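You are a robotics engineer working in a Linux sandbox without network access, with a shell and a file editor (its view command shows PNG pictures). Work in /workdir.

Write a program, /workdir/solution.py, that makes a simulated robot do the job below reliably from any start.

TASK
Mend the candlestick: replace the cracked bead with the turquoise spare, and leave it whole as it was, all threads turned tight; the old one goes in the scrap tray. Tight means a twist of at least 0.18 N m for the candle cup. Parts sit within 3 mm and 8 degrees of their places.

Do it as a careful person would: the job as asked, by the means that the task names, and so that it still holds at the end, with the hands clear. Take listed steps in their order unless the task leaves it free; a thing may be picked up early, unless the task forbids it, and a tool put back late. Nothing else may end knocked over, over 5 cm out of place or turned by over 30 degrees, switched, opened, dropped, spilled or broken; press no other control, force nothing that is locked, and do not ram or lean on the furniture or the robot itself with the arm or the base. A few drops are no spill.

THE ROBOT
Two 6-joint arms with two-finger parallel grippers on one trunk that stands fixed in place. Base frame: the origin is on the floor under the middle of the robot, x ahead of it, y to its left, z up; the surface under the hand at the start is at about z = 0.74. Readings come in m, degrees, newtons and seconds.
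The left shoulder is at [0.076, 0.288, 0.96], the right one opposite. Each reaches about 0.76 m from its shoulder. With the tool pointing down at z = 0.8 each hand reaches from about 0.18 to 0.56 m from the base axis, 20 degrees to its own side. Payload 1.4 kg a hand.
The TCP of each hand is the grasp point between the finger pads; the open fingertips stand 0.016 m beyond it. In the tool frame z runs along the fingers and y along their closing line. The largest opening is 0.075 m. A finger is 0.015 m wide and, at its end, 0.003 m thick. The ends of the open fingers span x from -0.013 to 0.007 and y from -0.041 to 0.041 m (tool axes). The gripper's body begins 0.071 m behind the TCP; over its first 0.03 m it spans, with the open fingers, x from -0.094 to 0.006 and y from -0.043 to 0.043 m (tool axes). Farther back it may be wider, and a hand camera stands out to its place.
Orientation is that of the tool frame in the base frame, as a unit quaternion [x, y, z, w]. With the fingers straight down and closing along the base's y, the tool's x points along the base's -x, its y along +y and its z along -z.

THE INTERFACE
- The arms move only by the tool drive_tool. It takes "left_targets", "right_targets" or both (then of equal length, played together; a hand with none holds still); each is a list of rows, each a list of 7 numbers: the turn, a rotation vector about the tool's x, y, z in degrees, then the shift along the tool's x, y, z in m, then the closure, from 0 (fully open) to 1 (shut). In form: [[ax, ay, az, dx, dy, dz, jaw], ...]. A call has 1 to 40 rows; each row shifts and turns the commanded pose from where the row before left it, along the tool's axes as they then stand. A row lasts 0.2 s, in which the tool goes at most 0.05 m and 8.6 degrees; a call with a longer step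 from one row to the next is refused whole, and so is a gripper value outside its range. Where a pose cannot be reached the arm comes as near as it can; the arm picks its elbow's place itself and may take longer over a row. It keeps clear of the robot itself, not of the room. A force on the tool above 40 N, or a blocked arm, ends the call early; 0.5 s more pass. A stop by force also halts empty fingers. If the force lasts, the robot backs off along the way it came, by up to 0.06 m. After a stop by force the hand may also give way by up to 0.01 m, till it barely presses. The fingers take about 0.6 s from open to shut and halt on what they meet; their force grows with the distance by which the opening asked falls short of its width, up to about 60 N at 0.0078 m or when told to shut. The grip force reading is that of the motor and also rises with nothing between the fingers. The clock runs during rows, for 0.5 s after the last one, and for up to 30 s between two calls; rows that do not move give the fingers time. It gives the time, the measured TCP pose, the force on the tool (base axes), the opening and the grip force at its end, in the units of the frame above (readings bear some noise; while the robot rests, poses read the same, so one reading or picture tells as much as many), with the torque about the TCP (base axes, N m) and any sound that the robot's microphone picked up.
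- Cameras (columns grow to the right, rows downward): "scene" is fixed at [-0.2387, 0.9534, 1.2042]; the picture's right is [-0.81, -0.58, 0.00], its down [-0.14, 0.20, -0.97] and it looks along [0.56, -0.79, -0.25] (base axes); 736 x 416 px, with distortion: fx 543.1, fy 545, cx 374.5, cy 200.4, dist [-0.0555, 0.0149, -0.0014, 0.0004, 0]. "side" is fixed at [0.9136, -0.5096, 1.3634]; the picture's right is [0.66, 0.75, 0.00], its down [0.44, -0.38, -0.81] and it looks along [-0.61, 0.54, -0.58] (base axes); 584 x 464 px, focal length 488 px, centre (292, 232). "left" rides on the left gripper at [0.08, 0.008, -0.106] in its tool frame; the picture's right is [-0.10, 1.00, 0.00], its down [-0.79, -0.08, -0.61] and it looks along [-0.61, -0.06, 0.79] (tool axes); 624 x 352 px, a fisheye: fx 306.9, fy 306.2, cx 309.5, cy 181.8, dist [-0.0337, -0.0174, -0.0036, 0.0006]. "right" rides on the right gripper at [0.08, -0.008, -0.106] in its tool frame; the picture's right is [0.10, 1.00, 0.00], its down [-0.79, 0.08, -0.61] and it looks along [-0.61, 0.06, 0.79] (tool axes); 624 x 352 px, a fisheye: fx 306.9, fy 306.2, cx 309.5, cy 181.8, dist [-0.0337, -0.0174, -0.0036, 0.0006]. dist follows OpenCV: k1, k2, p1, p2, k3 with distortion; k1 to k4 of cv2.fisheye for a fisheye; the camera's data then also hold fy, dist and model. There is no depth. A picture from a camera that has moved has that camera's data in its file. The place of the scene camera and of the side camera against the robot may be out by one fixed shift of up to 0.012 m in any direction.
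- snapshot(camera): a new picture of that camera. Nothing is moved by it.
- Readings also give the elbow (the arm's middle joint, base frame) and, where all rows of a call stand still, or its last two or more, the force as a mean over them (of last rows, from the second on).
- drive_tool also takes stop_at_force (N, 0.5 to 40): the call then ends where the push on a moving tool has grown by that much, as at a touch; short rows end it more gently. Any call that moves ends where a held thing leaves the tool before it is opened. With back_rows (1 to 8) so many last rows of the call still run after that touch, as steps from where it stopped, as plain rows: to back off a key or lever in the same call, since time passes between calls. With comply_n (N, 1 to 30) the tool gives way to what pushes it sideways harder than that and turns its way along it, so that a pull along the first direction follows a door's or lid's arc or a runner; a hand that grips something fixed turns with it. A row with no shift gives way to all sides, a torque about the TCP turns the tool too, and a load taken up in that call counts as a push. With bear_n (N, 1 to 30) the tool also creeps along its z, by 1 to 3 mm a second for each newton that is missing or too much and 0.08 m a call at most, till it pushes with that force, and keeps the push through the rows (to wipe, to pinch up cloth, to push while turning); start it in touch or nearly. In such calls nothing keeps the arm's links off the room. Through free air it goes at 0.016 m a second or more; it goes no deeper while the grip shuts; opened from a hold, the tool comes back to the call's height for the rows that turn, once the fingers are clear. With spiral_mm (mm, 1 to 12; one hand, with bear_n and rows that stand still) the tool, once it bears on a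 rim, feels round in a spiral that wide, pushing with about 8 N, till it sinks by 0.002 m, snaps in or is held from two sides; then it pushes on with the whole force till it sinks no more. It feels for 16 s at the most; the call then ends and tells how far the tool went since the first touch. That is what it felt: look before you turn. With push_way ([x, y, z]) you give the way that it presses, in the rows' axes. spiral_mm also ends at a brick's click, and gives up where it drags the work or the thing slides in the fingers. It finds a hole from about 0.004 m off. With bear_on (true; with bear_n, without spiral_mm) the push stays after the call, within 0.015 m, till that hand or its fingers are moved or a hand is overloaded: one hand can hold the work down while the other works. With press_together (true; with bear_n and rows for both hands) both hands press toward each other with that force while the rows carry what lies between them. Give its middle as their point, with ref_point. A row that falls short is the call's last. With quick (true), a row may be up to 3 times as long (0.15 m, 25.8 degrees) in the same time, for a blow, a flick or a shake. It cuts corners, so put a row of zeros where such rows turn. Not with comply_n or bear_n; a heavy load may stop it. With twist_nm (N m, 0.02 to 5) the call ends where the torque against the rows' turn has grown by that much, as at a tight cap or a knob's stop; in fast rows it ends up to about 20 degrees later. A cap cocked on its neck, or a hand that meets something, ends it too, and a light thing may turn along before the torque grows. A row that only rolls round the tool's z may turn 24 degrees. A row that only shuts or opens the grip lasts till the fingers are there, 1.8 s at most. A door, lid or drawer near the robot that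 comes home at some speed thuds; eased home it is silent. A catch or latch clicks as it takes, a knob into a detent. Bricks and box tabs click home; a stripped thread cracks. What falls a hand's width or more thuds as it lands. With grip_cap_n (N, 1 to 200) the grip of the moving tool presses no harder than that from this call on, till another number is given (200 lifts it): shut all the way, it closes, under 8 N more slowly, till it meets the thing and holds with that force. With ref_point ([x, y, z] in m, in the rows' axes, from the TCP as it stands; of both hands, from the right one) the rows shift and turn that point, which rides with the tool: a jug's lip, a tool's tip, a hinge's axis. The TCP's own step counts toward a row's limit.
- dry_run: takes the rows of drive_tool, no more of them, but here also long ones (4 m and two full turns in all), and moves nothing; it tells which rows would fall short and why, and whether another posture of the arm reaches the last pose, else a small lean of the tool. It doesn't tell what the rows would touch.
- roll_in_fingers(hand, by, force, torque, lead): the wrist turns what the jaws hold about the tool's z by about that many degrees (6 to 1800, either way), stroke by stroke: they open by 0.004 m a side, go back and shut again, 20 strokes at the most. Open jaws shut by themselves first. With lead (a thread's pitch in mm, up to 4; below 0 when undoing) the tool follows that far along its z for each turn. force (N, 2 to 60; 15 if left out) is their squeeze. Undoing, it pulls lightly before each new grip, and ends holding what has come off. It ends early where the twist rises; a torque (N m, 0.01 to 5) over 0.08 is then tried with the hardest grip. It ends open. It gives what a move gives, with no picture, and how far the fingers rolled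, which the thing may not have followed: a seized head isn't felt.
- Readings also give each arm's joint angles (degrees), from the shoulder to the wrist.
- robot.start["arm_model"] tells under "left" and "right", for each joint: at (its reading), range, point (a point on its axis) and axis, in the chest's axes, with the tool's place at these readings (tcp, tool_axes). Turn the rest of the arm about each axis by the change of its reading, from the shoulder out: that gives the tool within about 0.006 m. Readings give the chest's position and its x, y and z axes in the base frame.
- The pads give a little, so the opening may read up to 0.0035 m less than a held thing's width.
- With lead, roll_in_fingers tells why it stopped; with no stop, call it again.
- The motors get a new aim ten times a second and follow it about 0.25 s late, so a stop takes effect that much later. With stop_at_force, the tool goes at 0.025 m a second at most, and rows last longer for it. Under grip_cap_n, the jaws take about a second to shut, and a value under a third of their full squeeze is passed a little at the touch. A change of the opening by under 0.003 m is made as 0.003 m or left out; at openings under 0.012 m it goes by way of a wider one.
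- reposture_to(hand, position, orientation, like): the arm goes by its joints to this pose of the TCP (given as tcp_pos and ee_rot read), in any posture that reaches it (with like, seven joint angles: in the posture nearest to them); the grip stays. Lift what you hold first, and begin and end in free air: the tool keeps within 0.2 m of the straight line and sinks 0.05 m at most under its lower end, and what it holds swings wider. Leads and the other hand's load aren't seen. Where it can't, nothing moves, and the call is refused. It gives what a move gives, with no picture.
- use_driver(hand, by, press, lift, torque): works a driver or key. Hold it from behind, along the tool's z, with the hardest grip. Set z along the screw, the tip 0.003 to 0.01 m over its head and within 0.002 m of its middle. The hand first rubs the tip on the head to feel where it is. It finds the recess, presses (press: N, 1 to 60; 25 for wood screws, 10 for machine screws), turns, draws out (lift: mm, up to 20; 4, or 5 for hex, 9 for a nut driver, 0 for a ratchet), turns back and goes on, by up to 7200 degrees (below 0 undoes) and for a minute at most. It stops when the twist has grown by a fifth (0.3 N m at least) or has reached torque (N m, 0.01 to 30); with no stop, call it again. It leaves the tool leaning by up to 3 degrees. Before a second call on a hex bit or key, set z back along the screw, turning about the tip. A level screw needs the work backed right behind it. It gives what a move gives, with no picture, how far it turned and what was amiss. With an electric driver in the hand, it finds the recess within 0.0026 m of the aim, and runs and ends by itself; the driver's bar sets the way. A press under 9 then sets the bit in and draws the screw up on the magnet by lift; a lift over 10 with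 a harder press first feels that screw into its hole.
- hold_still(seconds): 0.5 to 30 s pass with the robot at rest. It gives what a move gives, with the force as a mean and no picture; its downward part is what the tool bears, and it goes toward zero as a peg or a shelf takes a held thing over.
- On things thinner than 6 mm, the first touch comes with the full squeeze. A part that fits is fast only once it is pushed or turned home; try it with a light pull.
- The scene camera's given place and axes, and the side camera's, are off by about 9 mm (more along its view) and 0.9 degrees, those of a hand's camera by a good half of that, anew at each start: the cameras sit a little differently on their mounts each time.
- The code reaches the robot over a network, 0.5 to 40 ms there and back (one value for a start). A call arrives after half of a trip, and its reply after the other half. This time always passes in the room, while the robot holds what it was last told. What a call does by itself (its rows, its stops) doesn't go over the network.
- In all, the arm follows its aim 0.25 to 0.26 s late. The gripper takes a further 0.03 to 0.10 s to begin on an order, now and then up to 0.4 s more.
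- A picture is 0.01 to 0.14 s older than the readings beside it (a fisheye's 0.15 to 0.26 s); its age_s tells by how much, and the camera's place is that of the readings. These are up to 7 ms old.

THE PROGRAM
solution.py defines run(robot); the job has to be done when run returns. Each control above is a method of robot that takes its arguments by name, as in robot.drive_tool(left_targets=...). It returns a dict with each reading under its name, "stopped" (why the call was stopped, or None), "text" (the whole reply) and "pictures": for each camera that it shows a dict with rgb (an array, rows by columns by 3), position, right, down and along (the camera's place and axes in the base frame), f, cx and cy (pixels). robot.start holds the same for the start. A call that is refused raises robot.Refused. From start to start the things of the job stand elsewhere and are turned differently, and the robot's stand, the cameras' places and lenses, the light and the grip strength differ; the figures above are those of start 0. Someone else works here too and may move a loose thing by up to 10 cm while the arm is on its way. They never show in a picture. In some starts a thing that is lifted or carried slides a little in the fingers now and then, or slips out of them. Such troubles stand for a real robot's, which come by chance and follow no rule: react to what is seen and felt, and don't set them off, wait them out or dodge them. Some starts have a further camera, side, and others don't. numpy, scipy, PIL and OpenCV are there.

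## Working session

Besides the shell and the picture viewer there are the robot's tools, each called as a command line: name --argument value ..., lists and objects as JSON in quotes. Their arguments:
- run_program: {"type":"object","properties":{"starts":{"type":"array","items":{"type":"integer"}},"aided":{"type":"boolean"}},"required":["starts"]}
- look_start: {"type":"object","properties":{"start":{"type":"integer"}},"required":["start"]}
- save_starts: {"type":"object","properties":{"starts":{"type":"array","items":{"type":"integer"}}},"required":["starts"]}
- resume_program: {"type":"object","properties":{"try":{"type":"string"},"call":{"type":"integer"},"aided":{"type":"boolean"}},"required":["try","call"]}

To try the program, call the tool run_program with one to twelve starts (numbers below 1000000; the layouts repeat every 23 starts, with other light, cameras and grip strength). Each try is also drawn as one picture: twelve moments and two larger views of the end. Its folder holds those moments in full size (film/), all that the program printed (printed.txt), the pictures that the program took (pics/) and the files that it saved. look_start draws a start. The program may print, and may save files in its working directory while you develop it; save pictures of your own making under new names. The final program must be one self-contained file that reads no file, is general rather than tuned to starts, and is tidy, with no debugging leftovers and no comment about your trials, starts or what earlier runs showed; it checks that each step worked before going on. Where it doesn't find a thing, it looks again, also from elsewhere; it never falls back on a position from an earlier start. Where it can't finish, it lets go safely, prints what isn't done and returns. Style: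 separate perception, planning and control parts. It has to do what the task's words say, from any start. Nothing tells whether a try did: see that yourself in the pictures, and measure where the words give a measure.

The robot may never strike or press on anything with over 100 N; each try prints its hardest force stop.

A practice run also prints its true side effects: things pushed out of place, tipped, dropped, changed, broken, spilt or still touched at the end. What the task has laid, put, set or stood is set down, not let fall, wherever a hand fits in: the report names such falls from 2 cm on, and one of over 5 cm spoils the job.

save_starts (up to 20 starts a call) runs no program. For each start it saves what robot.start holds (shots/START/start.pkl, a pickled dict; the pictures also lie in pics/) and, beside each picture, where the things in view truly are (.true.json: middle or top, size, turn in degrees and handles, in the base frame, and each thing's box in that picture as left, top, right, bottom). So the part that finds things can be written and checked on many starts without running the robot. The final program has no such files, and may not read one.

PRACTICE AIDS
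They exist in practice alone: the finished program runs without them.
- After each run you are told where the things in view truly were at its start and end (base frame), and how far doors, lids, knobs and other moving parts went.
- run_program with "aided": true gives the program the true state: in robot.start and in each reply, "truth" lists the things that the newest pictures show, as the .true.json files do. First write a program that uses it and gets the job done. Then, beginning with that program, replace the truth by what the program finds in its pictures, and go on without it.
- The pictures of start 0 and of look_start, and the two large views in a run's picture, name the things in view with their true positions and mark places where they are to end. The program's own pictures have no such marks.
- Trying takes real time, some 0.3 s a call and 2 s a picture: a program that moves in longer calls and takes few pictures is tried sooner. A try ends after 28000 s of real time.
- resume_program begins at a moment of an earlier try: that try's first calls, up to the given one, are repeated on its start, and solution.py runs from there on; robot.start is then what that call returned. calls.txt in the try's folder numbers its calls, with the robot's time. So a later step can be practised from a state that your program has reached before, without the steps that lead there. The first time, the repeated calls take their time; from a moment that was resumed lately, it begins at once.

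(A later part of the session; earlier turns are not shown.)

```bash
cd /workdir && cat src/b_see.py
```

```text
# ======================================================================================
# Perception
# ======================================================================================

Fit = namedtuple("Fit", "pose pivot information score count")


def commonest_grey(rgb):
    """The colour that the table and the walls have in this picture."""
    pixels = cv2.GaussianBlur(rgb, (0, 0), 2)[::4, ::4].reshape(-1, 3) + 1
    level, tint = pixels.mean(1), np.log(pixels[:, ::2] / pixels[:, 1:2])
    weights = np.minimum(level / np.percentile(level, 75), 1) ** 2
    counts, edges, _ = np.histogram2d(*tint.T, 50, [[-0.5, 0.5]] * 2, weights=weights)
    peak = np.unravel_index(np.argmax(cv2.GaussianBlur(counts, (0, 0), 1.2)), counts.shape)
    grey = (np.linalg.norm(tint - edges[list(peak)] - 0.01, axis=1) < 0.07) & (level > 0.3 * np.percentile(level, 90))
    return np.median(pixels[grey] if grey.any() else pixels, axis=0)


class Picture:
    """A camera picture, white-balanced on the grey surroundings, with its lens."""

    def __init__(self, data):
        self.height, self.width = data["rgb"].shape[:2]
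        self.focal = np.array([data["f"], data.get("fy", data["f"])])
        self.centre = np.array([data["cx"], data["cy"]])
        self.dist = np.array(data.get("dist", np.zeros(5)), float)
        self.fisheye = data.get("model") == "fisheye"
        axes = Rotation.from_matrix(np.c_[data["right"], data["down"], data["along"]])
        self.pose = frame(data["position"], axes.as_matrix())   # refined later for hand cameras
        self.hidden = np.zeros((self.height, self.width), np.uint8)
        rgb = data["rgb"].astype(np.float32)
        rgb /= commonest_grey(rgb)
        self.colours = cv2.GaussianBlur(rgb, (0, 0), 0.6)
        self.linear = cv2.GaussianBlur(rgb ** 2.2, (0, 0), 0.6)
        self.maps = {}

    def project(self, points, pose=None):
        """Pixels of points; pose is the camera's in the points' frame."""
        p = apply(inverse(self.pose if pose is None else pose), points)
        if self.fisheye:
            radius = np.hypot(p[..., 0], p[..., 1]) + 1e-12
            angle = np.arctan2(radius, p[..., 2])
            bent = angle * np.polyval([*self.dist[::-1], 1], np.minimum(angle, 1.3) ** 2)
            return self.centre + self.focal * p[..., :2] * (bent / radius)[..., None]
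        depth = np.maximum(p[..., 2], 1e-3)
        x, y = p[..., 0] / depth, p[..., 1] / depth
        r2 = np.minimum(x * x + y * y, 2.0)
        k1, k2, p1, p2, k3 = self.dist
        gain = np.polyval([k3, k2, k1, 1], r2)
        return self.centre + self.focal * np.stack([x * gain + 2 * p1 * x * y + p2 * (r2 + 2 * x * x),
                                                    y * gain + 2 * p2 * x * y + p1 * (r2 + 2 * y * y)], -1)

    def on_plane(self, pixels, z):
        """Where the rays through these pixels meet the level plane at height z (NaN if nowhere)."""
        matrix = np.array([[self.focal[0], 0, self.centre[0]], [0, self.focal[1], self.centre[1]], [0, 0, 1]])
        undistort = cv2.fisheye.undistortPoints if self.fisheye else cv2.undistortPoints
        flat = undistort(np.asarray(pixels, float).reshape(-1, 1, 2), matrix, self.dist)[:, 0]
        rays = unit(np.c_[flat, np.ones(len(flat))]) @ self.pose[:3, :3].T
        fall = np.where(rays[:, 2] < -0.05, rays[:, 2], np.nan)
        return self.pose[:3, 3] + rays * ((z - self.pose[2, 3]) / fall)[:, None]

    def shows(self, pixels):
        """Which pixels lie in the picture and aren't hidden by the hand."""
        inside = np.all((pixels > 4) & (pixels < [self.width - 5, self.height - 5]), axis=-1)
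        column, row = np.round(pixels[inside]).astype(int).T
        inside[inside] = self.hidden[row, column] == 0
        return inside

    def likeness(self, colour):
        """For each pixel, how much it looks like this colour (0 to 1)."""
        if colour not in self.maps:
            image = cv2.GaussianBlur(self.colours, (0, 0), 0.8)
            r, g, b = np.moveaxis(image / (image.max(2, keepdims=True) + 0.12), 2, 0)
            self.maps[colour] = {
                "brass": lambda: ramp(np.minimum(r - b, 2.5 * (g - b)), 0.12, 0.4),
                "blue": lambda: ramp(b - np.maximum(r, g), 0.08, 0.3),
                "teal": lambda: ramp(np.minimum(g - r, 2 * (b - r)), 0.1, 0.35) * ramp(g - 0.55 * b, 0, 0.15),
                "red": lambda: ramp(r - np.maximum(g, b), 0.25, 0.45) * ramp(g - b, 0.25, 0.12),
                "pale": lambda: ramp(np.ptp([r, g, b], axis=0), 0.3, 0.12),
                "dark": lambda: ramp(image.mean(2), 1.6, 0),
            }[colour]().astype(np.float32)
        return self.maps[colour]


def sample(image, pixels):
    grid = pixels.reshape(len(pixels), -1, 2).astype(np.float32)
    values = cv2.remap(image, grid[..., 0], grid[..., 1], cv2.INTER_LINEAR, borderMode=cv2.BORDER_REPLICATE)
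    return values.reshape(pixels.shape[:-1] + image.shape[2:])


def paint(mask, polygon, margin):
    corners = [np.round(np.clip(polygon, -3000, 3000) * 8).astype(np.int32)]
    cv2.fillPoly(mask, corners, 1, shift=3)
    cv2.polylines(mask, corners, True, 1, 2 * margin, shift=3)


def find_edges(picture, pixels, normals, colour, reach):
    """Along each normal, the offset (px) and quality of the edge where this colour ends."""
    steps = np.arange(-reach - 3, reach + 3.1, 0.5)
    across = np.c_[-normals[:, 1], normals[:, 0]]
    grid = (pixels[:, None, None] + steps[:, None, None] * normals[:, None, None]
            + np.array([-1, 0, 1])[:, None] * across[:, None, None])
    steps = steps[6:-6]

    def slopes(image):
        values = sample(image, grid).mean(2)
        return values[:, 8:-4] - values[:, 4:-8]

    slope = slopes(picture.colours)
    light = slope.mean(2)
    strength = np.sqrt(light ** 2 + 4 * ((slope - light[..., None]) ** 2).mean(2))
    likeness = sample(picture.likeness(colour), grid).mean(2)
    if colour == "dark":
        strength, gate = np.maximum(light, 0), ramp(likeness[:, 2:-10] - likeness[:, 10:-2], 0, 0.12)
    elif colour == "pale":
        gate = likeness[:, 1:-11]
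    else:
        gate = ramp(likeness[:, 1:-11] - likeness[:, 11:-1], 0.1, 0.6)
    peak = np.zeros(strength.shape, bool)
    peak[:, 1:-1] = (strength[:, 1:-1] >= strength[:, :-2]) & (strength[:, 1:-1] > strength[:, 2:])
    quality = gate * peak * (ramp(strength, 0.02, 0.08) if colour == "pale" else ramp(strength, 0.03, 0.15))
    rows = np.arange(len(pixels))
    best = np.argmax(quality * np.sqrt(strength) * np.exp(-(steps / reach) ** 2), axis=1)

    # Blur is symmetric in linear light, and hue isn't misled by shadows: refine there.
    slope = slopes(picture.linear)
    change = slope[rows, best]
    if colour not in ("dark", "pale"):
        change = change - 0.95 * change.mean(1, keepdims=True)
    strength = np.einsum("nkc,nc->nk", slope, change)
    near = np.abs(np.arange(len(steps)) - best[:, None]) <= 2
    top = np.clip(np.argmax(np.where(near, strength, -np.inf), axis=1), 1, len(steps) - 2)
    a, b, c = (strength[rows, top + k] for k in (-1, 0, 1))
    return steps[top] + 0.25 * np.clip((a - c) / np.minimum(a - 2 * b + c, -1e-9), -1, 1), quality[rows, best]


def robust_step(jacobian, offsets, quality, reach, prior, pull):
    """One outlier-proof least-squares step; also gives its information and the residuals."""
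    step = np.zeros(jacobian.shape[1])
    for widen in (3, 3, 1, 1, 1, 1, 1):
        residuals = offsets - jacobian @ step
        weights = 0.3 * quality / (1 + (residuals / (widen * max(0.5, reach / 5))) ** 2) ** 1.5
        information = jacobian.T @ (jacobian * weights[:, None])
        step = np.linalg.solve(information + prior, jacobian.T @ (weights * offsets) + prior @ pull)
    return step, information, offsets - jacobian @ step


def silhouette(picture, points, camera):
    """Evenly spaced outline points of a convex body: in its frame, as pixels, and their normals."""
    rays = points - camera[:3, 3]
    ahead = unit(rays.mean(0))
    right = unit(np.cross(camera[:3, 1], ahead))
    flat = np.c_[rays @ right, rays @ np.cross(ahead, right)] / (rays @ ahead)[:, None]
    hull = cv2.convexHull((flat * 1000).astype(np.float32), returnPoints=False)[:, 0]
    hull = np.r_[hull, hull[0]]
    length = np.r_[0, np.cumsum(np.linalg.norm(np.diff(flat[hull], axis=0), axis=1))]
    spots = np.linspace(0, length[-1], int(np.clip(length[-1] * picture.focal[0] / 2.5, 16, 160)), endpoint=False)
    outline = np.stack([np.interp(spots, length, points[hull, k]) for k in range(3)], 1)
    pixels = picture.project(outline, camera)
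    normals = unit(np.roll(pixels, -1, 0) - np.roll(pixels, 1, 0))[:, ::-1] * [1, -1]
    return outline, pixels, normals * np.sign(np.sum(normals * (pixels - pixels.mean(0))))


def visible_contours(picture, parts, camera):
    """The unhidden outline pieces of one part, or of several stacked as in the candlestick."""
    covered = np.zeros_like(picture.hidden)
    eye = camera[2, 3] + parts[0].seat
    pieces = []
    for part in sorted(parts, key=lambda p: max(p.seat - eye, eye - p.seat - p.height)):
        lift = UP * (part.seat - parts[0].seat)
        curves = [(*silhouette(picture, part.surface + lift, camera), part.colour)]
        if part is parts[-1] and part.hole is not None and eye > part.seat + part.height + 0.02:
            curves.append((*silhouette(picture, part.hole + lift, camera), "dark"))
        for points, pixels, normals, colour in curves:
            seen = picture.shows(pixels)
            column, row = np.round(pixels[seen]).astype(int).T
            seen[seen] = covered[row, column] == 0
            if seen.any():
                pieces.append((points[seen], pixels[seen], normals[seen], colour))
        paint(covered, curves[0][1], 2)
    return pieces


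def pose_offset(pose, other, pivot):
    """Shift of the pivot and lean of the axis that take one pose of a turned body to another."""
    relative = inverse(pose) @ other
    return np.r_[apply(relative, pivot) - pivot, -relative[1, 2], relative[0, 2]]


def fit_parts(picture, parts, guess, reach=10, lean=1 * DEG, rise=3 * MM, shift=0.03):
    """Fit the parts' outlines to the picture. Lean, rise and shift say how sure the guess is."""
    pivot = UP * (parts[-1].seat + parts[-1].height - parts[0].seat) / 2
    prior = np.diag(np.array([shift, shift, rise, lean, lean]) ** -2.0)
    pose = guess

    def nudged(step):
        return pose @ frame(step[:3]) @ turn_about(pivot, [step[3], step[4], 0])

    for span in [s for s in (24, 20, 16, 16, 12, 10, 8, 6, 4) if s <= reach] + [3, 3, 2.5, 2.5]:
        pieces = visible_contours(picture, parts, inverse(pose) @ picture.pose)
        if not pieces:
            return Fit(guess, pivot, np.zeros((5, 5)), 0.0, 0)
        points, pixels, normals = (np.vstack([piece[k] for piece in pieces]) for k in range(3))
        offsets, quality = np.hstack([find_edges(picture, *piece[1:], span) for piece in pieces])
        jacobian = np.stack([np.sum((picture.project(apply(nudged(d), points)) - pixels) * normals, 1)
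                             for d in np.eye(5) * 1e-5], 1) / 1e-5
        step, information, residuals = robust_step(jacobian, offsets, quality, span, prior,
                                                   pose_offset(pose, guess, pivot))
        pose = nudged(step)
    support = quality * (np.abs(residuals) < 1)
    return Fit(pose, pivot, information, support.mean(), support.sum())


def support(picture, part, pose):
    """The share of the part's outline that the picture bears out with the part just there."""
    return fit_parts(picture, [part], pose, 3, 1e-5, 1e-6, 1e-6).score


def left_behind(before, after, part, guess):
    """Whether the part stayed where it was between two pictures of a hand camera, rather than went along with it."""
    first = fit_parts(before, [part], guess, 6, 0.7 * DEG, 2 * MM, 2 * MM)
    after.hidden = before.hidden
    along = after.pose @ inverse(before.pose) @ first.pose
    second = fit_parts(after, [part], frame((first.pose[:3, 3] + along[:3, 3]) / 2), 10, 2 * DEG, 4 * MM, 4 * MM)
    seen, if_stayed, if_along = (after.project(apply(pose, first.pivot)) for pose in (second.pose, first.pose, along))
    return np.linalg.norm(seen - if_stayed) < np.linalg.norm(seen - if_along)


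def finger_outline(opening):
    """Points along both fingers' outlines and the outlines' directions there (tool frame)."""
    points, directions = [], []
    for side in (1, -1):
        corners = (FINGER + [0, opening / 2, 0]) * [1, side, 1]
        for a, b in zip(corners, corners[1:]):
            count = max(2, int(np.linalg.norm(b - a) / (2 * MM)))
            points += [a + (b - a) * (k + 0.5) / count for k in range(count)]
            directions += [(b - a) * side] * count
    return np.array(points), np.array(directions)


def fit_mount(shots, guess):
    """The hand camera's pose in the tool frame, from (picture, opening) pairs; and the fit's score."""
    prior = np.diag(np.array([5 * MM] * 3 + [0.5 * DEG] * 3) ** -2.0)

    def mount(x):
        return frame(guess[:3, 3] + x[:3], rot(x[3:]) @ guess[:3, :3])

    def refine(x):
        for reach in (20, 16, 12, 8, 6, 4, 3, 3):
            jacobians, edges = [], []
            for picture, opening in shots:
                points, directions = finger_outline(opening)
                pixels = picture.project(points, mount(x))
                normals = unit(picture.project(points + directions * 0.01, mount(x)) - pixels)[:, ::-1] * [-1, 1]
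                edges.append(find_edges(picture, pixels, normals, "dark", reach))
                jacobians.append(np.stack([np.sum((picture.project(points, mount(x + d)) - pixels) * normals, 1)
                                           for d in np.eye(6) * 1e-5], 1) / 1e-5)
            offsets, quality = np.hstack(edges)
            step, _, residuals = robust_step(np.vstack(jacobians), offsets, quality, reach, prior, -x)
            x = x + step
        return mount(x), np.mean(quality * (np.abs(residuals) < 0.7))

    starts = [np.zeros(6)] + [sign * 6 * MM * axis for axis in np.eye(6)[:3] for sign in (1, -1)]
    return max(map(refine, starts), key=lambda result: result[1])


def hide_hand(picture, mount, opening):
    """Mark the fingers, the gripper's body and the lens's black corners as hidden."""
    picture.hidden[:] = 1
    cv2.circle(picture.hidden, tuple(np.round(picture.centre).astype(int)), int(picture.focal[0] * 0.98), 0, -1)
    for side in (1, -1):
        corners = (np.vstack([FINGER, FINGER_HEEL[::-1]]) + [0, opening / 2, 0]) * [1, side, 1]
        edge = np.vstack([np.linspace(a, b, 5) for a, b in zip(corners, np.roll(corners, -1, 0))])
        paint(picture.hidden, picture.project(edge, mount), 3)
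    rack = picture.project(np.linspace([8 * MM, -0.06, -0.064], [8 * MM, 0.06, -0.064], 15), mount)
    paint(picture.hidden, np.vstack([rack, rack[::-1] + [0, 200]]), 3)


def hide_parts(picture, parts, pose, margin=3):
    """Mark what these parts cover as hidden."""
    for part in parts:
        points = part.surface + UP * (part.seat - parts[0].seat)
        paint(picture.hidden, silhouette(picture, points, inverse(pose) @ picture.pose)[1], margin)


def blobs(mask, least):
    """The middle and radius (px) of each patch of the mask, largest first."""
    _, labels, stats, _ = cv2.connectedComponentsWithStats(mask.astype(np.uint8))
    order = np.argsort(-stats[1:, cv2.CC_STAT_AREA])[:40] + 1
    return [cv2.minEnclosingCircle(np.argwhere(labels == k)[:, ::-1].astype(np.float32))
            for k in order if stats[k, cv2.CC_STAT_AREA] >= least]


def likely_places(picture, part, floor_z):
    """Places on the plane floor_z where a patch has the colour and about the size of this part."""
    if part.colour == "pale":       # it looks like the table, so go by its dark hole
        level = picture.colours.mean(2)
        mask = (level < 0.6 * cv2.medianBlur((level * 100).clip(0, 255).astype(np.uint8), 21) / 100)
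        radius, height, least = 4 * MM, part.height, 4
    else:
        mask = picture.likeness(part.colour) > 0.55
        radius, height, least = part.radius, part.height / 2, 20
    places = []
    for middle, pixels in blobs(mask & (picture.hidden == 0), least):
        place = picture.on_plane(middle, floor_z + height)[0]
        if 0.55 < pixels / picture.focal[0] * np.linalg.norm(place - picture.pose[:3, 3]) / radius < 1.9:
            places.append(place - UP * height)
    return places


def find_candlestick(picture, parts, table_z, doubt):
    """The best fit of the stacked parts anywhere on the table; doubt is that of the camera's angles."""
    fits = []
    for place in likely_places(picture, GLOBE, table_z + GLOBE.seat)[:8]:
        guess = frame(place - UP * GLOBE.seat)
        fit = fit_parts(picture, parts, guess, 16, doubt, 3 * MM + 0.3 * doubt)
        standing = abs(fit.pose[2, 3] - table_z) < 0.01 + 0.6 * doubt
        if standing and angle_between(fit.pose[:3, 2], UP) < 2 * DEG + 3 * doubt and fit.score > 0.4:
            fits.append(fit)
    return max(fits, key=lambda fit: fit.count, default=None)


def find_hole(picture, part, centre):
    """The axis through a bead's centre on which its dark hole shows best, and the hole's contrast."""
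    toward = unit(picture.pose[:3, 3] - centre)
    right = unit(np.cross(picture.pose[:3, 1], toward))
    a, b = np.meshgrid(*[np.linspace(-1.15, 1.15, 59)] * 2)
    lean = np.hypot(a, b)[np.hypot(a, b) < 1.15, None]
    axes = np.cos(lean) * toward + np.sinc(lean / np.pi) * (
        np.c_[a.ravel(), b.ravel()][np.hypot(a, b).ravel() < 1.15] @ [right, np.cross(toward, right)])
    u = unit(np.cross(axes, np.cross(toward, right)))
    circle = np.cos(RING[::6, None]) * u[:, None] + np.sin(RING[::6, None]) * np.cross(axes, u)[:, None]
    level = np.log(picture.colours[..., 1] + 0.03)
    inside, around = (picture.project(centre + axes[:, None] * part.height / 2 + circle * r) for r in (2 * MM, 6 * MM))
    contrast = np.percentile(sample(level, around), 30, axis=1) - np.percentile(sample(level, inside), 70, axis=1)
    contrast[~picture.shows(inside).all(1)] = 0
    return axes[np.argmax(contrast)], contrast.max()


def fit_loose(picture, part, guess, rise=3 * MM, shift=0.03):
    """Fit a single part that may lean otherwise than guessed."""
    fit = fit_parts(picture, [part], guess, 12, 8 * DEG, rise, shift)
    if part.colour != "teal":
        return fit
    centre = apply(fit.pose, fit.pivot)     # a bead's outline is a ball's, so only its hole tells its axis
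    axis, contrast = find_hole(picture, part, centre)
    if contrast < 0.35:                     # then its axis lies across the line of sight
        sight = unit(centre - picture.pose[:3, 3])
        along = sight @ guess[:3, 2]
        axis = guess[:3, 2] - sight * along * (abs(along) > 0.45)
    return fit_parts(picture, [part], part.posed(centre, axis * np.sign(axis @ guess[:3, 2])), 4, 3 * DEG, rise, rise)


def is_upturned(picture, pose):
    """Whether the drip pan, seen from close by at about this pose, lies upside down."""
    right, wrong = (fit_parts(picture, [side], frame(pose[:3, 3]), 8, 1 * DEG, 2.5 * MM) for side in (PAN, UPTURNED_PAN))
    return wrong.score > right.score + 0.1


def fit_tumbled(picture, part, middle, rise=3 * MM):
    """Fit a part whose middle is about here, whichever way it lies."""
    if part.colour == "teal":
        return fit_loose(picture, part, part.posed(middle, UP), rise)
    axes = [heading(2.4 * k) * np.sqrt(1 - z * z) + UP * z for k, z in enumerate(np.linspace(0.97, -0.97, 40))]
    return max((fit_parts(picture, [part], part.posed(middle, axis), 12, 15 * DEG, rise) for axis in axes),
               key=lambda fit: fit.count * np.sqrt(fit.score))


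def resting_pose(pictures, part, middle):
    """The pose of a tumbled part that all these pictures together bear out best."""
    axes = [fit_tumbled(picture, part, middle).pose[:3, 2] for picture in pictures]
    trials = [[fit_parts(picture, [part], part.posed(middle, axis), 6, 3 * DEG) for picture in pictures]
              for axis in [UP] + axes + [-axis for axis in axes if part is CUP]]
    fits = max(trials, key=lambda fits: sum(fit.count * fit.score for fit in fits))
    weights = [fit.count * fit.score ** 2 + 1e-6 for fit in fits]
    return part.posed(np.average([apply(fit.pose, fit.pivot) for fit in fits], axis=0, weights=weights),
                      np.average([fit.pose[:3, 2] for fit in fits], axis=0, weights=weights))


def on_upright(picture, point, anchor):
    """Where the camera's ray through the point passes the upright line through the anchor."""
    ray = point - picture.pose[:3, 3]
    return point + ray * ((anchor - point)[:2] @ ray[:2]) / (ray[:2] @ ray[:2] + 1e-6)


def fit_held(picture, part, guess, tool):
    """Fit the part in the fingers of this tool pose, where it may have slid or rolled since the guess."""
    def attempt(slide):
        loose = fit_loose(picture, part, frame(tool[:3, :3] @ slide) @ guess, 5 * MM, 5 * MM)
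        middle = apply(loose.pose, loose.pivot)
        rolled = angle_between(loose.pose[:3, 2], guess[:3, 2]) > 6 * DEG
        poses = [frame(middle, pose[:3, :3]) @ frame(-loose.pivot) for pose in [guess] + [loose.pose] * int(rolled)]
        fits = [fit_parts(picture, [part], pose, 4, 0.7 * DEG, 3 * MM, 3 * MM) for pose in poses]
        return fits[-1] if fits[-1].score > fits[0].score + 0.05 else fits[0]

    fit = attempt(np.zeros(3))
    if fit.score < 0.55:
        slides = 6 * MM * np.array([[0, 0, 1], [1, 0, 0], [-1, 0, 0], [0, 0, -1], [0, 0, 2]])
        other = max(map(attempt, slides), key=lambda fit: fit.score)
        fit = other if other.score > fit.score + 0.1 else fit
    return fit


def find_loose(picture, part, table_z, doubt):
    """Fits of all that may be this part on the table or in the dish; doubt is that of the camera's angles."""
    fits, rise = [], 4 * MM + 0.3 * doubt
    for place in likely_places(picture, part, table_z + 2 * MM):
        if 0.1 < place[0] < 0.75 and abs(place[1]) < 0.7:
            fit = max((fit_parts(picture, [side], frame(place), 10, 3 * DEG, rise)
                       for side in [part] + [UPTURNED_PAN] * (part is PAN)), key=lambda fit: fit.score)
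            if part.tumbles and fit.score < 0.65:
                tumbled = fit_tumbled(picture, part, place + fit.pivot, rise)
                if tumbled.score > (0.65 if part is CUP else fit.score):    # a cup's outlines fit many a drawing
                    fit = tumbled
            fits += [fit] * bool(fit.count > 15)
    if part.colour == "pale":       # other parts have dark holes too
        face = rings([(0.6 * part.radius, part.height)])
        fits = [fit for fit in fits if sample(picture.likeness("pale"), picture.project(apply(fit.pose, face))).mean() > 0.7]
    return [fit for fit in fits if fit.score > 0.45 and abs(part.footing(fit.pose)[2] - table_z) < 0.008 + rise]


def agreed_places(sightings, least_score):
    """From each picture's fits: the places that two pictures or more agree on, the surest first."""
    seen = [(k, apply(fit.pose, fit.pivot) - fit.pivot, fit) for k, fits in enumerate(sightings) for fit in fits]
    found = []
    for _, place, _ in seen:
        near = [(k, other, fit) for k, other, fit in seen if flat_distance(place, other) < 0.015]
        if len({k for k, _, _ in near}) > 1 and max(fit.score for _, _, fit in near) > least_score:
            weights = [fit.count * fit.score ** 2 for _, _, fit in near]
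            found.append((sum(weights), np.average([other for _, other, _ in near], axis=0, weights=weights)))
    return [place for _, place in sorted(found, key=lambda entry: -entry[0])]


CELL = 5 * MM
CELLS = np.stack(np.meshgrid(np.arange(0.1, 0.8, CELL), np.arange(-0.7, 0.7, CELL), 0, indexing="ij"), -1)[:, :, 0]


def from_above(picture, image, z):
    """An image's values at the table's cells raised to height z; NaN where the picture doesn't show them."""
    pixels = picture.project(CELLS + UP * z)
    return np.where(picture.shows(pixels), sample(image.astype(np.float32), pixels), np.nan)


def clutter(picture, table_z):
    """For each cell: 1 where something other than smooth grey table shows, 0 where not, NaN if unseen."""
    image = cv2.GaussianBlur(picture.colours, (0, 0), 1.3)
    level = image.mean(2)
    slope = np.hypot(*np.gradient(level)) / (level + 0.3)
    odd = (slope > 0.02) | (np.ptp(image, axis=2) > 0.2 * level + 0.03) | (level < 0.3) | (level > 1.5)
    return from_above(picture, cv2.dilate(odd.astype(np.uint8), np.ones((3, 3))), table_z)


def bare_radius(picture, table_z, known):
    """For each cell, the radius of the round patch of bare table that the picture shows about it.

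    Smooth grey counts as table only where it hangs together with the cells known to be on the table.
    """
    smooth = clutter(picture, table_z) < 0.5
    patches = cv2.connectedComponents(smooth.astype(np.uint8), connectivity=4)[1]
    bare = np.pad(np.isin(patches, patches[smooth & known]), 1).astype(np.uint8)
    return cv2.distanceTransform(bare, cv2.DIST_L2, 5)[1:-1, 1:-1] * CELL


def find_tray(picture, table_z):
    """The pose of the red scrap tray's underside, and the share of its outline that bears it out."""
    low, high = (from_above(picture, picture.likeness("red"), table_z + z) for z in (2 * MM, TRAY_SIZE[2] - 2 * MM))
    evidence = np.nan_to_num(2 * np.fmin(low, high) - 1).astype(np.float32)
    offsets = np.stack(np.meshgrid(*[np.arange(-20, 21) * CELL] * 2, indexing="ij"), -1)
    best = (0.0, None, None)
    for yaw in np.arange(0, 180, 6) * DEG:
        beyond = np.max(np.abs(offsets @ rot(UP * yaw)[:2, :2]) - TRAY_SIZE[:2] / 2, axis=-1)
        inner, outer = beyond < 0, (beyond > 0) & (beyond < 0.015)
        inside, outside = (cv2.filter2D(evidence, -1, (k / k.sum()).astype(np.float32)) for k in (inner, outer))
        score = np.where(inside > 0.3, 0.7 * inside - 0.3 * outside, 0)
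        cell = np.unravel_index(np.argmax(score), score.shape)
        best = max(best, (float(score[cell]), cell, yaw), key=lambda entry: entry[0])
    score, cell, yaw = best
    return (frame(CELLS[cell] + UP * table_z, rot(UP * yaw)) if score > 0.35 else None), score
```

```bash
cd /workdir && cat src/c_plan.py src/c_plan2.py
```

```text
# ======================================================================================
# Planning
# ======================================================================================

JOINTS = [0, 1, 3, 4, 5, 6]     # the entries of a joint reading that really move
POINTING_DOWN = np.diag([-1.0, 1.0, -1.0])


def attitude(yaw, tilt):
    """Tool axes with the fingers closing level, pointing down and by tilt toward the heading yaw."""
    return rot(UP * yaw) @ rot([0, -tilt, 0]) @ POINTING_DOWN


def tool_heading(pose):
    return np.arctan2(-pose[0, 1], pose[1, 1])


class Chain:
    """An arm's kinematics, with the errors by which the real tool differs from the readings."""

    # Spread of: joint zeros, skew of each axis, sag per N m of load, and play of each joint.
    SPREAD = np.r_[[3 * DEG] * 6, [1 * DEG] * 3, [0.35 * DEG] * 15,
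                   [0.15 * DEG] * 3, [1.5 * DEG] * 3, [0.04 * DEG] * 6]
    USUAL = np.r_[np.zeros(30), DEG * np.array([0.11, 0.02, 0.02, 0.04, 0.08, 0.04])]

    def __init__(self, model, chest, errors=None):
        self.model, self.chest = model, chest
        self.axes = unit(np.array(model["axis"], float)[JOINTS]) @ chest[:3, :3].T
        self.points = apply(chest, np.array(model["point"])[JOINTS])
        self.zero = np.radians(model["at"])[JOINTS]
        self.limits = np.radians(model["range"])[JOINTS].T
        self.home = chest @ frame(model["tcp"], Rotation.from_matrix(np.array(model["tool_axes"]).T).as_matrix())
        self.errors = np.zeros(len(self.SPREAD)) if errors is None else errors
        self.skews = [turn_about(p, v) for p, v in zip(self.points, self.errors[6:24].reshape(6, 3))]
        self.base = self.points[0]

    def with_errors(self, errors):
        return Chain(self.model, self.chest, errors)

    def shifted(self, shift):
        return Chain(self.model, frame(shift) @ self.chest, self.errors)

    def links(self, q):
        """The tool's pose, and each joint's axis and place."""
        pose, axes, points = np.eye(4), [], []
        for angle, skew, axis, point in zip(q - self.zero, self.skews, self.axes, self.points):
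            pose = pose @ skew
            axes.append(pose[:3, :3] @ axis)
            points.append(apply(pose, point))
            pose = pose @ turn_about(point, axis * angle)
        return pose @ self.home, np.array(axes), np.array(points)

    def forward(self, q, slack=0.0):
        """The tool's pose and Jacobian; slack (-1 to 1) is the side to which each joint last pushed."""
        q = q + self.errors[:6] - self.errors[30:] * slack
        pose, axes, points = self.links(q)
        if self.errors[24:30].any():
            middles = np.vstack([(points[1:4] + points[2:5]) / 2, points[5], apply(pose, np.array([-0.04, 0, -0.09]))])
            weights = 9.81 * np.array([1.4, 1.0, 0.45, 0.4, 0.6]) * (np.arange(5) >= np.arange(6)[:, None] - 1)
            levers = weights @ middles - weights.sum(1)[:, None] * points
            pose, axes, points = self.links(q + self.errors[24:30] * np.sum(axes * np.cross(UP, levers), 1))
        return pose, np.vstack([np.cross(axes, pose[:3, 3] - points).T, axes.T])

    def solve(self, goal, seed, slack=0.0, margin=0.0):
        """Joint angles near the seed that put the tool at the goal, or None."""
        q = seed
        for _ in range(25):
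            pose, jacobian = self.forward(q, slack)
            error = np.r_[goal[:3, 3] - pose[:3, 3], rot_log(goal[:3, :3] @ pose[:3, :3].T)]
            if np.abs(error).max() < 2e-6:
                return q if self.room(q) >= margin else None
            step = np.linalg.solve(jacobian.T @ jacobian + 1e-6 * np.eye(6), jacobian.T @ error)
            q = q + step * min(1.0, 0.5 / np.abs(step).max())
            q[2] = max(q[2], 16 * DEG)
        return None

    def room(self, q):
        """The angle left to the nearest joint limit, or to a nearly straight elbow."""
        return min(np.min(q - self.limits[0]), np.min(self.limits[1] - q), q[2] - 26 * DEG)

    def bearing(self, place):
        return np.arctan2(place[1] - self.base[1], place[0] - self.base[0])

    def posture(self, goal, margin=3 * DEG):
        """Joint angles for a tool pose, in the arm's usual posture, or None."""
        bearing = self.bearing(goal[:3, 3])
        side = rot(-UP * bearing) @ goal[:3, 1]
        seed = np.radians([0, 20, 95, 50, 90, 0])
        seed[0] = bearing * np.sign(self.axes[0, 2])
        seed[5] = np.arctan2(side[0], side[1]) * np.sign(self.axes[0, 2])
        return self.solve(goal, seed, margin=margin)


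def calibrate(chain, mount, sightings, foot):
    """The arm's errors and the candlestick's place from (q, slack, fit in camera axes); and each misfit."""
    spread = np.r_[Chain.SPREAD, 0.05, 0.05, 0.015]
    usual = np.r_[Chain.USUAL, foot[:2], TABLE_Z]
    floor = np.diag(np.array([0.5 * MM] * 3 + [0.15 * DEG] * 2) ** 2)
    whiteners = [np.linalg.cholesky(np.linalg.inv(np.linalg.inv(fit.information + np.eye(5)) + floor)).T
                 for _, _, fit in sightings]

    def residuals(x):
        trial = chain.with_errors(x[:-3])
        return np.concatenate([w @ pose_offset(trial.forward(q, slack)[0] @ mount @ fit.pose, frame(x[-3:]), fit.pivot)
                               for w, (q, slack, fit) in zip(whiteners, sightings)])

    x = np.r_[chain.errors, foot]
    for round_ in range(4):
        r = residuals(x)
        if round_ < 2:
            jacobian = np.stack([residuals(x + d) - r for d in np.diag(spread) * 1e-3], 1) / 1e-3
        weights = np.repeat(1 / (1 + (round_ > 0) * np.mean(r.reshape(-1, 5) ** 2, axis=1) / 4), 5)
        x = x - spread * np.linalg.solve(jacobian.T @ (jacobian * weights[:, None]) + np.eye(len(x)),
                                         jacobian.T @ (weights * r) + (x - usual) / spread)
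    return chain.with_errors(x[:-3]), x[-3:], np.sqrt(np.mean(residuals(x).reshape(-1, 5) ** 2, axis=1))



HOVER = {"table": 0.05, "rim": 0.03, "tray": 0.06, "rod": 0.022}    # how high parts are carried over each site
NEAR_MISS = 0.011       # the least distance of the hand from other things where it takes or leaves a part
SWINGS = np.radians([0, 15, -15, 30, -30, 45, -45, 60, -60, 80, -80, 100, -100])    # of the hand off the arm's line
TILT_RANGE = np.radians([-34, 42])      # of the hand when it is down at the table

# Balls (x, y, z, radius; tool axes) that cover one finger, and the rest of the hand with its camera.
FINGER_BALLS = MM * np.array([[1, 2, 11, 5], [-4, 4, -3, 10], [-10, 8, -22, 16], [-28, 10, -45, 18], [-4, 13, -52, 16]])
BODY_BALLS = MM * np.array([[x, y, -92, 24] for x in (-76, -44, -12) for y in (-32, 0, 32)]
                           + [[-44, 0, z, 48] for z in (-125, -165, -205)] + [[80, 0, -110, 28], [40, 0, -120, 28]])
ROBOT = [[-9.838, 0, 0.885, 10.0], [0.06, 0.3, 1.2, 0.06], [0.06, -0.3, 1.2, 0.06]]     # its stand and columns, as obstacles


class Scene:
    """What is known of the things on the table, in the calibrated frame."""

    def __init__(self):
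        self.foot = None                    # middle of the candlestick's underside
        self.stack = list(BROKEN)
        self.loose = {}                     # part -> place of its underside
        self.axes = {}                      # part -> its axis, for loose parts that have been examined
        self.tray = None                    # pose of the tray's underside
        self.bare = np.zeros(CELLS.shape[:2])

    @property
    def table_z(self):
        return TABLE_Z if self.foot is None else self.foot[2]

    def in_tray(self, place):
        return self.tray is not None and all(np.abs(apply(inverse(self.tray), place)[:2]) < TRAY_SIZE[:2] / 2 - 0.01)

    def note_bare(self, picture):
        known = (self.bare > 0.03) | (flat_distance(CELLS, self.foot) < FOOT.radius + 0.03)
        self.bare = np.maximum(self.bare, bare_radius(picture, self.table_z, known))

    def is_bare(self, point):
        return self.bare.flat[np.argmin(flat_distance(CELLS, point))] > 0.01

    def obstacles(self, stick=True, without=None):
        """Upright cylinders (x, y, top, radius): the robot itself, the things and the tray's rim."""
        rows = list(ROBOT)
        if stick and self.foot is not None:     # it tips easily, so it counts as larger than it is
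            rows += [[*(self.foot + UP * (part.seat + part.height + 8 * MM)), part.radius + 12 * MM * (part is not FOOT)]
                     for part in with_rod(self.stack)]
        if self.tray is not None:
            rim = [[x, y, 1.5] for x in np.linspace(-1, 1, 7) for y in np.linspace(-1, 1, 7) if max(abs(x), abs(y)) == 1]
            rows += [[*post, 0.0] for post in apply(self.tray, rim * TRAY_SIZE / 2)]
        rows += [[*(place + UP * part.height), part.radius] for part, place in self.loose.items() if part is not without]
        return np.array(rows)


def hand_balls(opening, part=None, held=None):
    finger = FINGER_BALLS + [0, opening / 2, 0, 0]
    load = [] if part is None else [[*apply(held, UP * part.height / 2), np.hypot(part.radius, part.height / 4)]]
    return np.vstack([finger, finger * [1, -1, 1, 1], BODY_BALLS, *load])


def clearance(pose, balls, obstacles):
    """The distance from the balls, carried at this tool pose, to each obstacle."""
    centres = apply(pose, balls[:, :3])[:, None]
    aside = flat_distance(centres, obstacles[:, :3]) - obstacles[:, 3]
    above = centres[..., 2] - obstacles[:, 2]
    distance = np.hypot(np.maximum(aside, 0), np.maximum(above, 0)) + np.minimum(np.maximum(aside, above), 0)
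    return np.min(distance - balls[:, 3:], axis=0)


def raised(pose, height):
    return frame(UP * height) @ pose


def cramped(arm, pose):
    """Whether the wrist would come too close to the arm's own base."""
    return flat_distance(apply(pose, -0.2 * UP), arm.chain.base) < 0.17


def plan_route(arm, scene, goal, balls):
    """Joint angles along the lowest way from the arm's pose to the goal that gives all things a wide berth."""
    base = arm.chain.base * [1, 1, 0]
    obstacles = np.vstack([scene.obstacles(), [0, 0, scene.table_z + 0.02, 10.0]])
    start = arm.pose
    at_start, at_goal = (clearance(end, balls, obstacles) - 2 * MM for end in (start, goal))
    least = np.minimum(arm.margin, np.minimum(at_start, at_goal))

    def clear(pose, berth):
        """Near its ends the way may be as close to a thing as these are."""
        gone, to_go = (np.linalg.norm(pose[:3, 3] - end[:3, 3]) for end in (start, goal))
        wide = np.minimum(berth, np.minimum(at_start + 0.2 * gone, at_goal + 0.2 * to_go))
        distances = clearance(pose, balls, obstacles)
        return (distances >= least).all() and (berth == 0 or (distances >= wide)[len(ROBOT):-1].all())

    def polar(pose):
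        bearing = arm.chain.bearing(pose[:3, 3])
        axes = rot(-UP * bearing) @ pose[:3, :3]
        swing = tool_heading(axes)
        lean = rot_log(rot(-UP * swing) @ axes @ POINTING_DOWN)
        return np.r_[bearing, flat_distance(pose[:3, 3], base), pose[2, 3], swing, lean]

    def poses(corners):
        for a, b in zip(corners, corners[1:]):
            count = int(np.ceil(np.max(np.abs(b - a) / [3 * DEG, 0.02, 0.02, *[6 * DEG] * 4])))
            for bearing, radius, z, swing, *lean in np.linspace(a, b, count + 1)[1:]:
                yield frame(base + heading(bearing) * radius + UP * z,
                            rot(UP * (bearing + swing)) @ rot(lean) @ POINTING_DOWN)

    first, last = polar(start), polar(goal)
    ways = [[first, last]]
    for eased, z in itertools.product((False, True), np.arange(max(first[2], last[2]), 1.06, 0.02)):
        for radii in ((0, 1), (0, 0.48), (0, 0.44), (0, 0.38), (0, 0.3), (0.28, 0.44), (0.33, 0.44), (0.24, 0.24)):
            over = [np.r_[end[0], np.clip(end[1], *radii), z, end[3], [0, -10 * DEG, 0] if eased else end[4:]]
                    for end in (first, last)]
            ways.append([first, *over, last])
    for berth, way in itertools.product((0.04, 0.025, 0), ways):
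        if all(clear(pose, berth) for pose in poses(way)):
            try:
                return arm.trace(list(poses(way)) or [goal])
            except Trouble:
                continue
    raise Trouble(f"there is no clear way for the {arm.side} arm")


def plan_view(arm, scene, target, swing, tilt, back, height):
    """A tool pose from which the camera sees the target, as near as may be to the wished one.

    The wish: the hand swung round the target, tilted, that far back from it and that high over the table.
    """
    bearing = arm.chain.bearing(target)
    stage = target - heading(bearing) * max(0.0, flat_distance(target, arm.chain.base) - 0.47)
    points = target + 0.015 * np.vstack([np.eye(3), -np.eye(3)])
    obstacles, balls = scene.obstacles(), hand_balls(MAX_OPENING)
    changes = itertools.product(range(-3, 4), range(-3, 4), range(-4, 7), range(-2, 5))
    for a, b, c, d in sorted(changes, key=lambda change: np.dot(change, change)):
        yaw, z = bearing + swing + a * 15 * DEG, height + d * 0.025
        pose = frame([*(stage - heading(yaw) * (back + c * 0.02))[:2], scene.table_z + z],
                     attitude(yaw, tilt + b * 6 * DEG))
        if (z > 0.08 + arm.margin and not cramped(arm, pose)
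                and clearance(pose, balls, obstacles).min() > arm.margin + 0.01
                and arm.lens.shows(arm.lens.project(points, pose @ arm.mount)).all()
                and arm.chain.posture(pose) is not None):
            return pose
    return None


# Where a part is taken or left: the site (on the "rod", on the "table", there on its "rim", or in the "tray");
# the point of the floor under it; the hand's heading; and how far part and hand lean back, away from that heading.
Spot = namedtuple("Spot", "site place yaw lean")
Transfer = namedtuple("Transfer", "arm held taking leaving")    # held: the part's pose in the tool frame


def stance(part, spot):
    """The pose in which the part rests at the spot."""
    pose = turn_about(UP * part.height / 2, np.cross(heading(spot.yaw), UP) * spot.lean)
    return frame(spot.place - part.footing(pose)) @ pose


def grasp(part, tilt, lean=0.0):
    """The part's pose in the tool frame when it leans back this far and is taken with this tilt of the hand."""
    pose = stance(part, Spot("table", np.zeros(3), 0.0, lean))
    waist = apply(pose, UP * part.waist)
    tip_room = 5 * MM if part.height > 0.02 else 1.2 * MM
    depth = FINGER_REACH - (waist[2] - tip_room - 7 * MM * abs(np.sin(tilt))) / np.cos(tilt)
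    axes = attitude(0.0, tilt)
    return inverse(frame(waist - axes[:, 2] * max(depth, 3 * MM), axes)) @ pose


def grip_tilt(held):
    """The tilt of the hand at which the held part is upright."""
    return np.arctan2(-held[0, 2], -held[2, 2])


def tool_pose(held, place, yaw):
    """The tool pose with this heading that has the held part upright at the place."""
    axes = attitude(yaw, grip_tilt(held))
    axes = upright(axes @ held[:3, 2]).T @ axes
    return frame(place - axes @ held[:3, 3], axes)


def spot_pose(part, held, spot):
    """The tool pose that has the held part resting at the spot."""
    return stance(part, spot) @ tool_pose(held, np.zeros(3), spot.yaw)


def approach(arm, scene, part, held, place, site, lean=0.0, swings=SWINGS):
    """The spot with the first of these swings from which the arm can take or set the part at the place; or None."""
    distance = flat_distance(place, arm.chain.base)
    if distance > 0.66:
        return None
    rise = HOVER[site] + 0.012 + (ROD_TOP - part.seat if site == "rod" else 0)
    obstacles = scene.obstacles(stick=site != "rod", without=part)
    balls = hand_balls(2 * part.radius + 0.012)
    for swing in swings:
        spot = Spot(site, place, arm.chain.bearing(place) + swing, lean)
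        pose = spot_pose(part, held, spot)
        ends = [pose, raised(pose, rise)] + [frame(-0.05 * heading(spot.yaw)) @ pose] * (site == "rim")
        low_points = [point for end in ends for point in apply(end, BODY_BALLS[[0, 1, 2, -2], :3])
                      if point[2] < scene.table_z + 0.07]
        if (min(clearance(end, balls, obstacles).min() for end in ends) > NEAR_MISS and not cramped(arm, pose)
                and (site in ("rod", "tray") or all(map(scene.is_bare, low_points)))
                and all(arm.chain.posture(end, 4 * DEG) is not None for end in ends)):
            return spot
        if swing == 0 and distance > 0.4 and arm.chain.posture(pose, 0.0) is None:
            return None
    return None


def parking_places(scene, part, arms):
    """Bare places on the table, the handiest for these arms first."""
    places = CELLS[::4, ::4].reshape(-1, 3) + UP * scene.table_z
    things = scene.obstacles(without=part)
    room = np.min(flat_distance(places[:, None], things[:, :3]) - things[:, 3], axis=1)
    room = np.minimum(room, scene.bare[::4, ::4].ravel())
    cost = np.abs(flat_distance(places, scene.foot) - 0.18) + 3 * np.maximum(0.32 - places[:, 0], 0)
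    cost -= 2 * np.minimum(room, 0.07) + 30 * np.minimum(room, 0.05)
    usable = room > part.radius + 0.018
    for arm in arms:
        radius = flat_distance(places, arm.chain.base)
        cost += 2 * np.maximum(radius - 0.38, 0) + 2 * np.maximum(0.28 - radius, 0)
        usable &= (radius > 0.22) & (radius < 0.58)
    return list(places[usable][np.argsort(cost[usable])[:80]])


def destinations(arm, scene, part, site):
    """The places at which this arm might leave the part."""
    if site == "rod":
        return [scene.foot + UP * part.seat]
    if site == "tray":
        offsets = itertools.product((0, 0.024, -0.024), (0, 0.015, -0.015), [TRAY_FLOOR])
        return apply(scene.tray, np.array(sorted(offsets, key=np.linalg.norm)))
    return parking_places(scene, part, [arm])


def leans(held, site):
    """The leans with which the held part may be left at the site, the best first."""
    tilt = grip_tilt(held)
    if site == "rod":
        return [0.0] if -6 * DEG < tilt < 29 * DEG else []
    if site == "rim":
        return [lean for lean in np.radians([44, 48, 52]) - tilt if lean > 74 * DEG]
    if site == "tray":      # scrap needn't stand upright
        return np.radians([14, 2, 26, -10, 36, -20, -30]) - tilt
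    return sorted({np.clip(tilt, *(share * TILT_RANGE)) - tilt for share in (1, 0.85, 0.7)}, key=abs)


def plan_leaving(arm, scene, part, held, site, places=None):
    """The best spot at the site at which this arm can leave the part, or None."""
    places = destinations(arm, scene, part, site) if places is None else places
    for lean, swings, place in itertools.product(leans(held, site), (SWINGS[:3], SWINGS[3:]), places):
        spot = approach(arm, scene, part, held, place, site, lean, swings)
        if spot is not None:
            return spot
    return None


def grips(arms, scene, part, place, site):
    """The ways (arm, part's pose in the tool frame, spot) to take an upright part at a place, the best first."""
    for tilt in (14, 18, 10, 22, 5, 26) + (() if site == "rod" else (0, 30, 34, -8, -16, -24, -32)):
        for arm in arms[:1] if site == "rod" else arms:
            held = grasp(part, tilt * DEG)
            spot = approach(arm, scene, part, held, place, site)
            if spot is not None:
                yield arm, held, spot


def righting_grips(arms, scene, part):
    """The ways to take a tipped part; first those after which the hand can tilt it upright, or most nearly so."""
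    place, axis = scene.loose[part], scene.axes[part]
    ways = []
    for top, side in itertools.product([axis] if part is CUP else [axis, -axis], (1, -1)):
        lean, yaw = side * angle_between(top, UP), np.arctan2(-side * top[1], -side * top[0])
        for tilt in np.linspace(*TILT_RANGE, 12):
            leaving = np.clip(tilt - lean, *TILT_RANGE)
            ways.append((4 * abs(tilt - lean - leaving) + np.hypot(tilt - 8 * DEG, leaving - 8 * DEG), tilt, lean, yaw))
    for (_, tilt, lean, yaw), arm in itertools.product(sorted(ways), arms):
        askew = np.radians([0, 8, -8, 16, -16]) / max(abs(np.sin(lean)), 0.2)
        held = grasp(part, tilt, lean)
        spot = approach(arm, scene, part, held, place, "table", lean, wrapped(yaw + askew - arm.chain.bearing(place)))
        if spot is not None:
            yield arm, held, spot


def plan_transfer(arms, scene, part, site, failures=0):
    """The next move of a part toward the site: straight there, or else to a stop on the table.

    The first of the arms is the one that works on the candlestick. After failures, other grips come first.
    """
    if part in scene.stack:
        takes = list(grips(arms, scene, part, scene.foot + UP * part.seat, "rod"))
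    elif angle_between(scene.axes.get(part, UP), UP) < 18 * DEG:
        takes = list(grips(arms, scene, part, scene.loose[part], "table"))
    else:
        takes = list(itertools.islice(righting_grips(arms, scene, part), 6))
        site = site if site == "tray" else "table"
    if not takes:
        raise Trouble(f"no arm can take the {part.name}")
    takes = takes[max(failures - 1, 0):] + takes[:max(failures - 1, 0)]
    for arm, held, taking in takes[:2] if site == "tray" else takes:
        leaving = plan_leaving(arm, scene, part, held, site) if site != "rod" or arm is arms[0] else None
        if leaving is not None:
            return Transfer(arm, held, taking, leaving)

    onward_arms, tilts = arms[:1], (14, 22)
    if site == "rim":
        onward_arms, tilts = arms, (-32,)
    elif site != "rod":
        onward_arms = [arm for arm in arms if site == "tray" and plan_leaving(arm, scene, part, takes[0][1], site)]
    for onward, (arm, held, taking) in itertools.product(onward_arms, takes[:4]):
        stops = [place for place in parking_places(scene, part, [arm, onward])[:40]
                 if any(approach(onward, scene, part, grasp(part, tilt * DEG), place, "table") for tilt in tilts)]
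        leaving = plan_leaving(arm, scene, part, held, "table", stops)
        if leaving is not None:
            return Transfer(arm, held, taking, leaving)
    raise Trouble(f"the {part.name} can't be brought to the {site}")


def stroke_ends(arm, scene, held, place):
    """The widest pair of headings between which the hand can swing round the cup."""
    bearing = arm.chain.bearing(place)
    obstacles, balls = scene.obstacles(stick=False), hand_balls(0.045)
    ends = []
    for sign in (-1, 1):
        swing = 0.0
        while swing < 74 * DEG:
            pose = tool_pose(held, place, bearing + sign * (swing + 5 * DEG))
            if (clearance(pose, balls, obstacles).min() < arm.margin
                    or arm.chain.posture(raised(pose, 0.012), 5 * DEG) is None):
                break
            swing += 5 * DEG
        ends.append(bearing + sign * swing)
    if ends[1] - ends[0] < 30 * DEG:
        raise Trouble("the hand has no room to turn the cup")
    return ends
```

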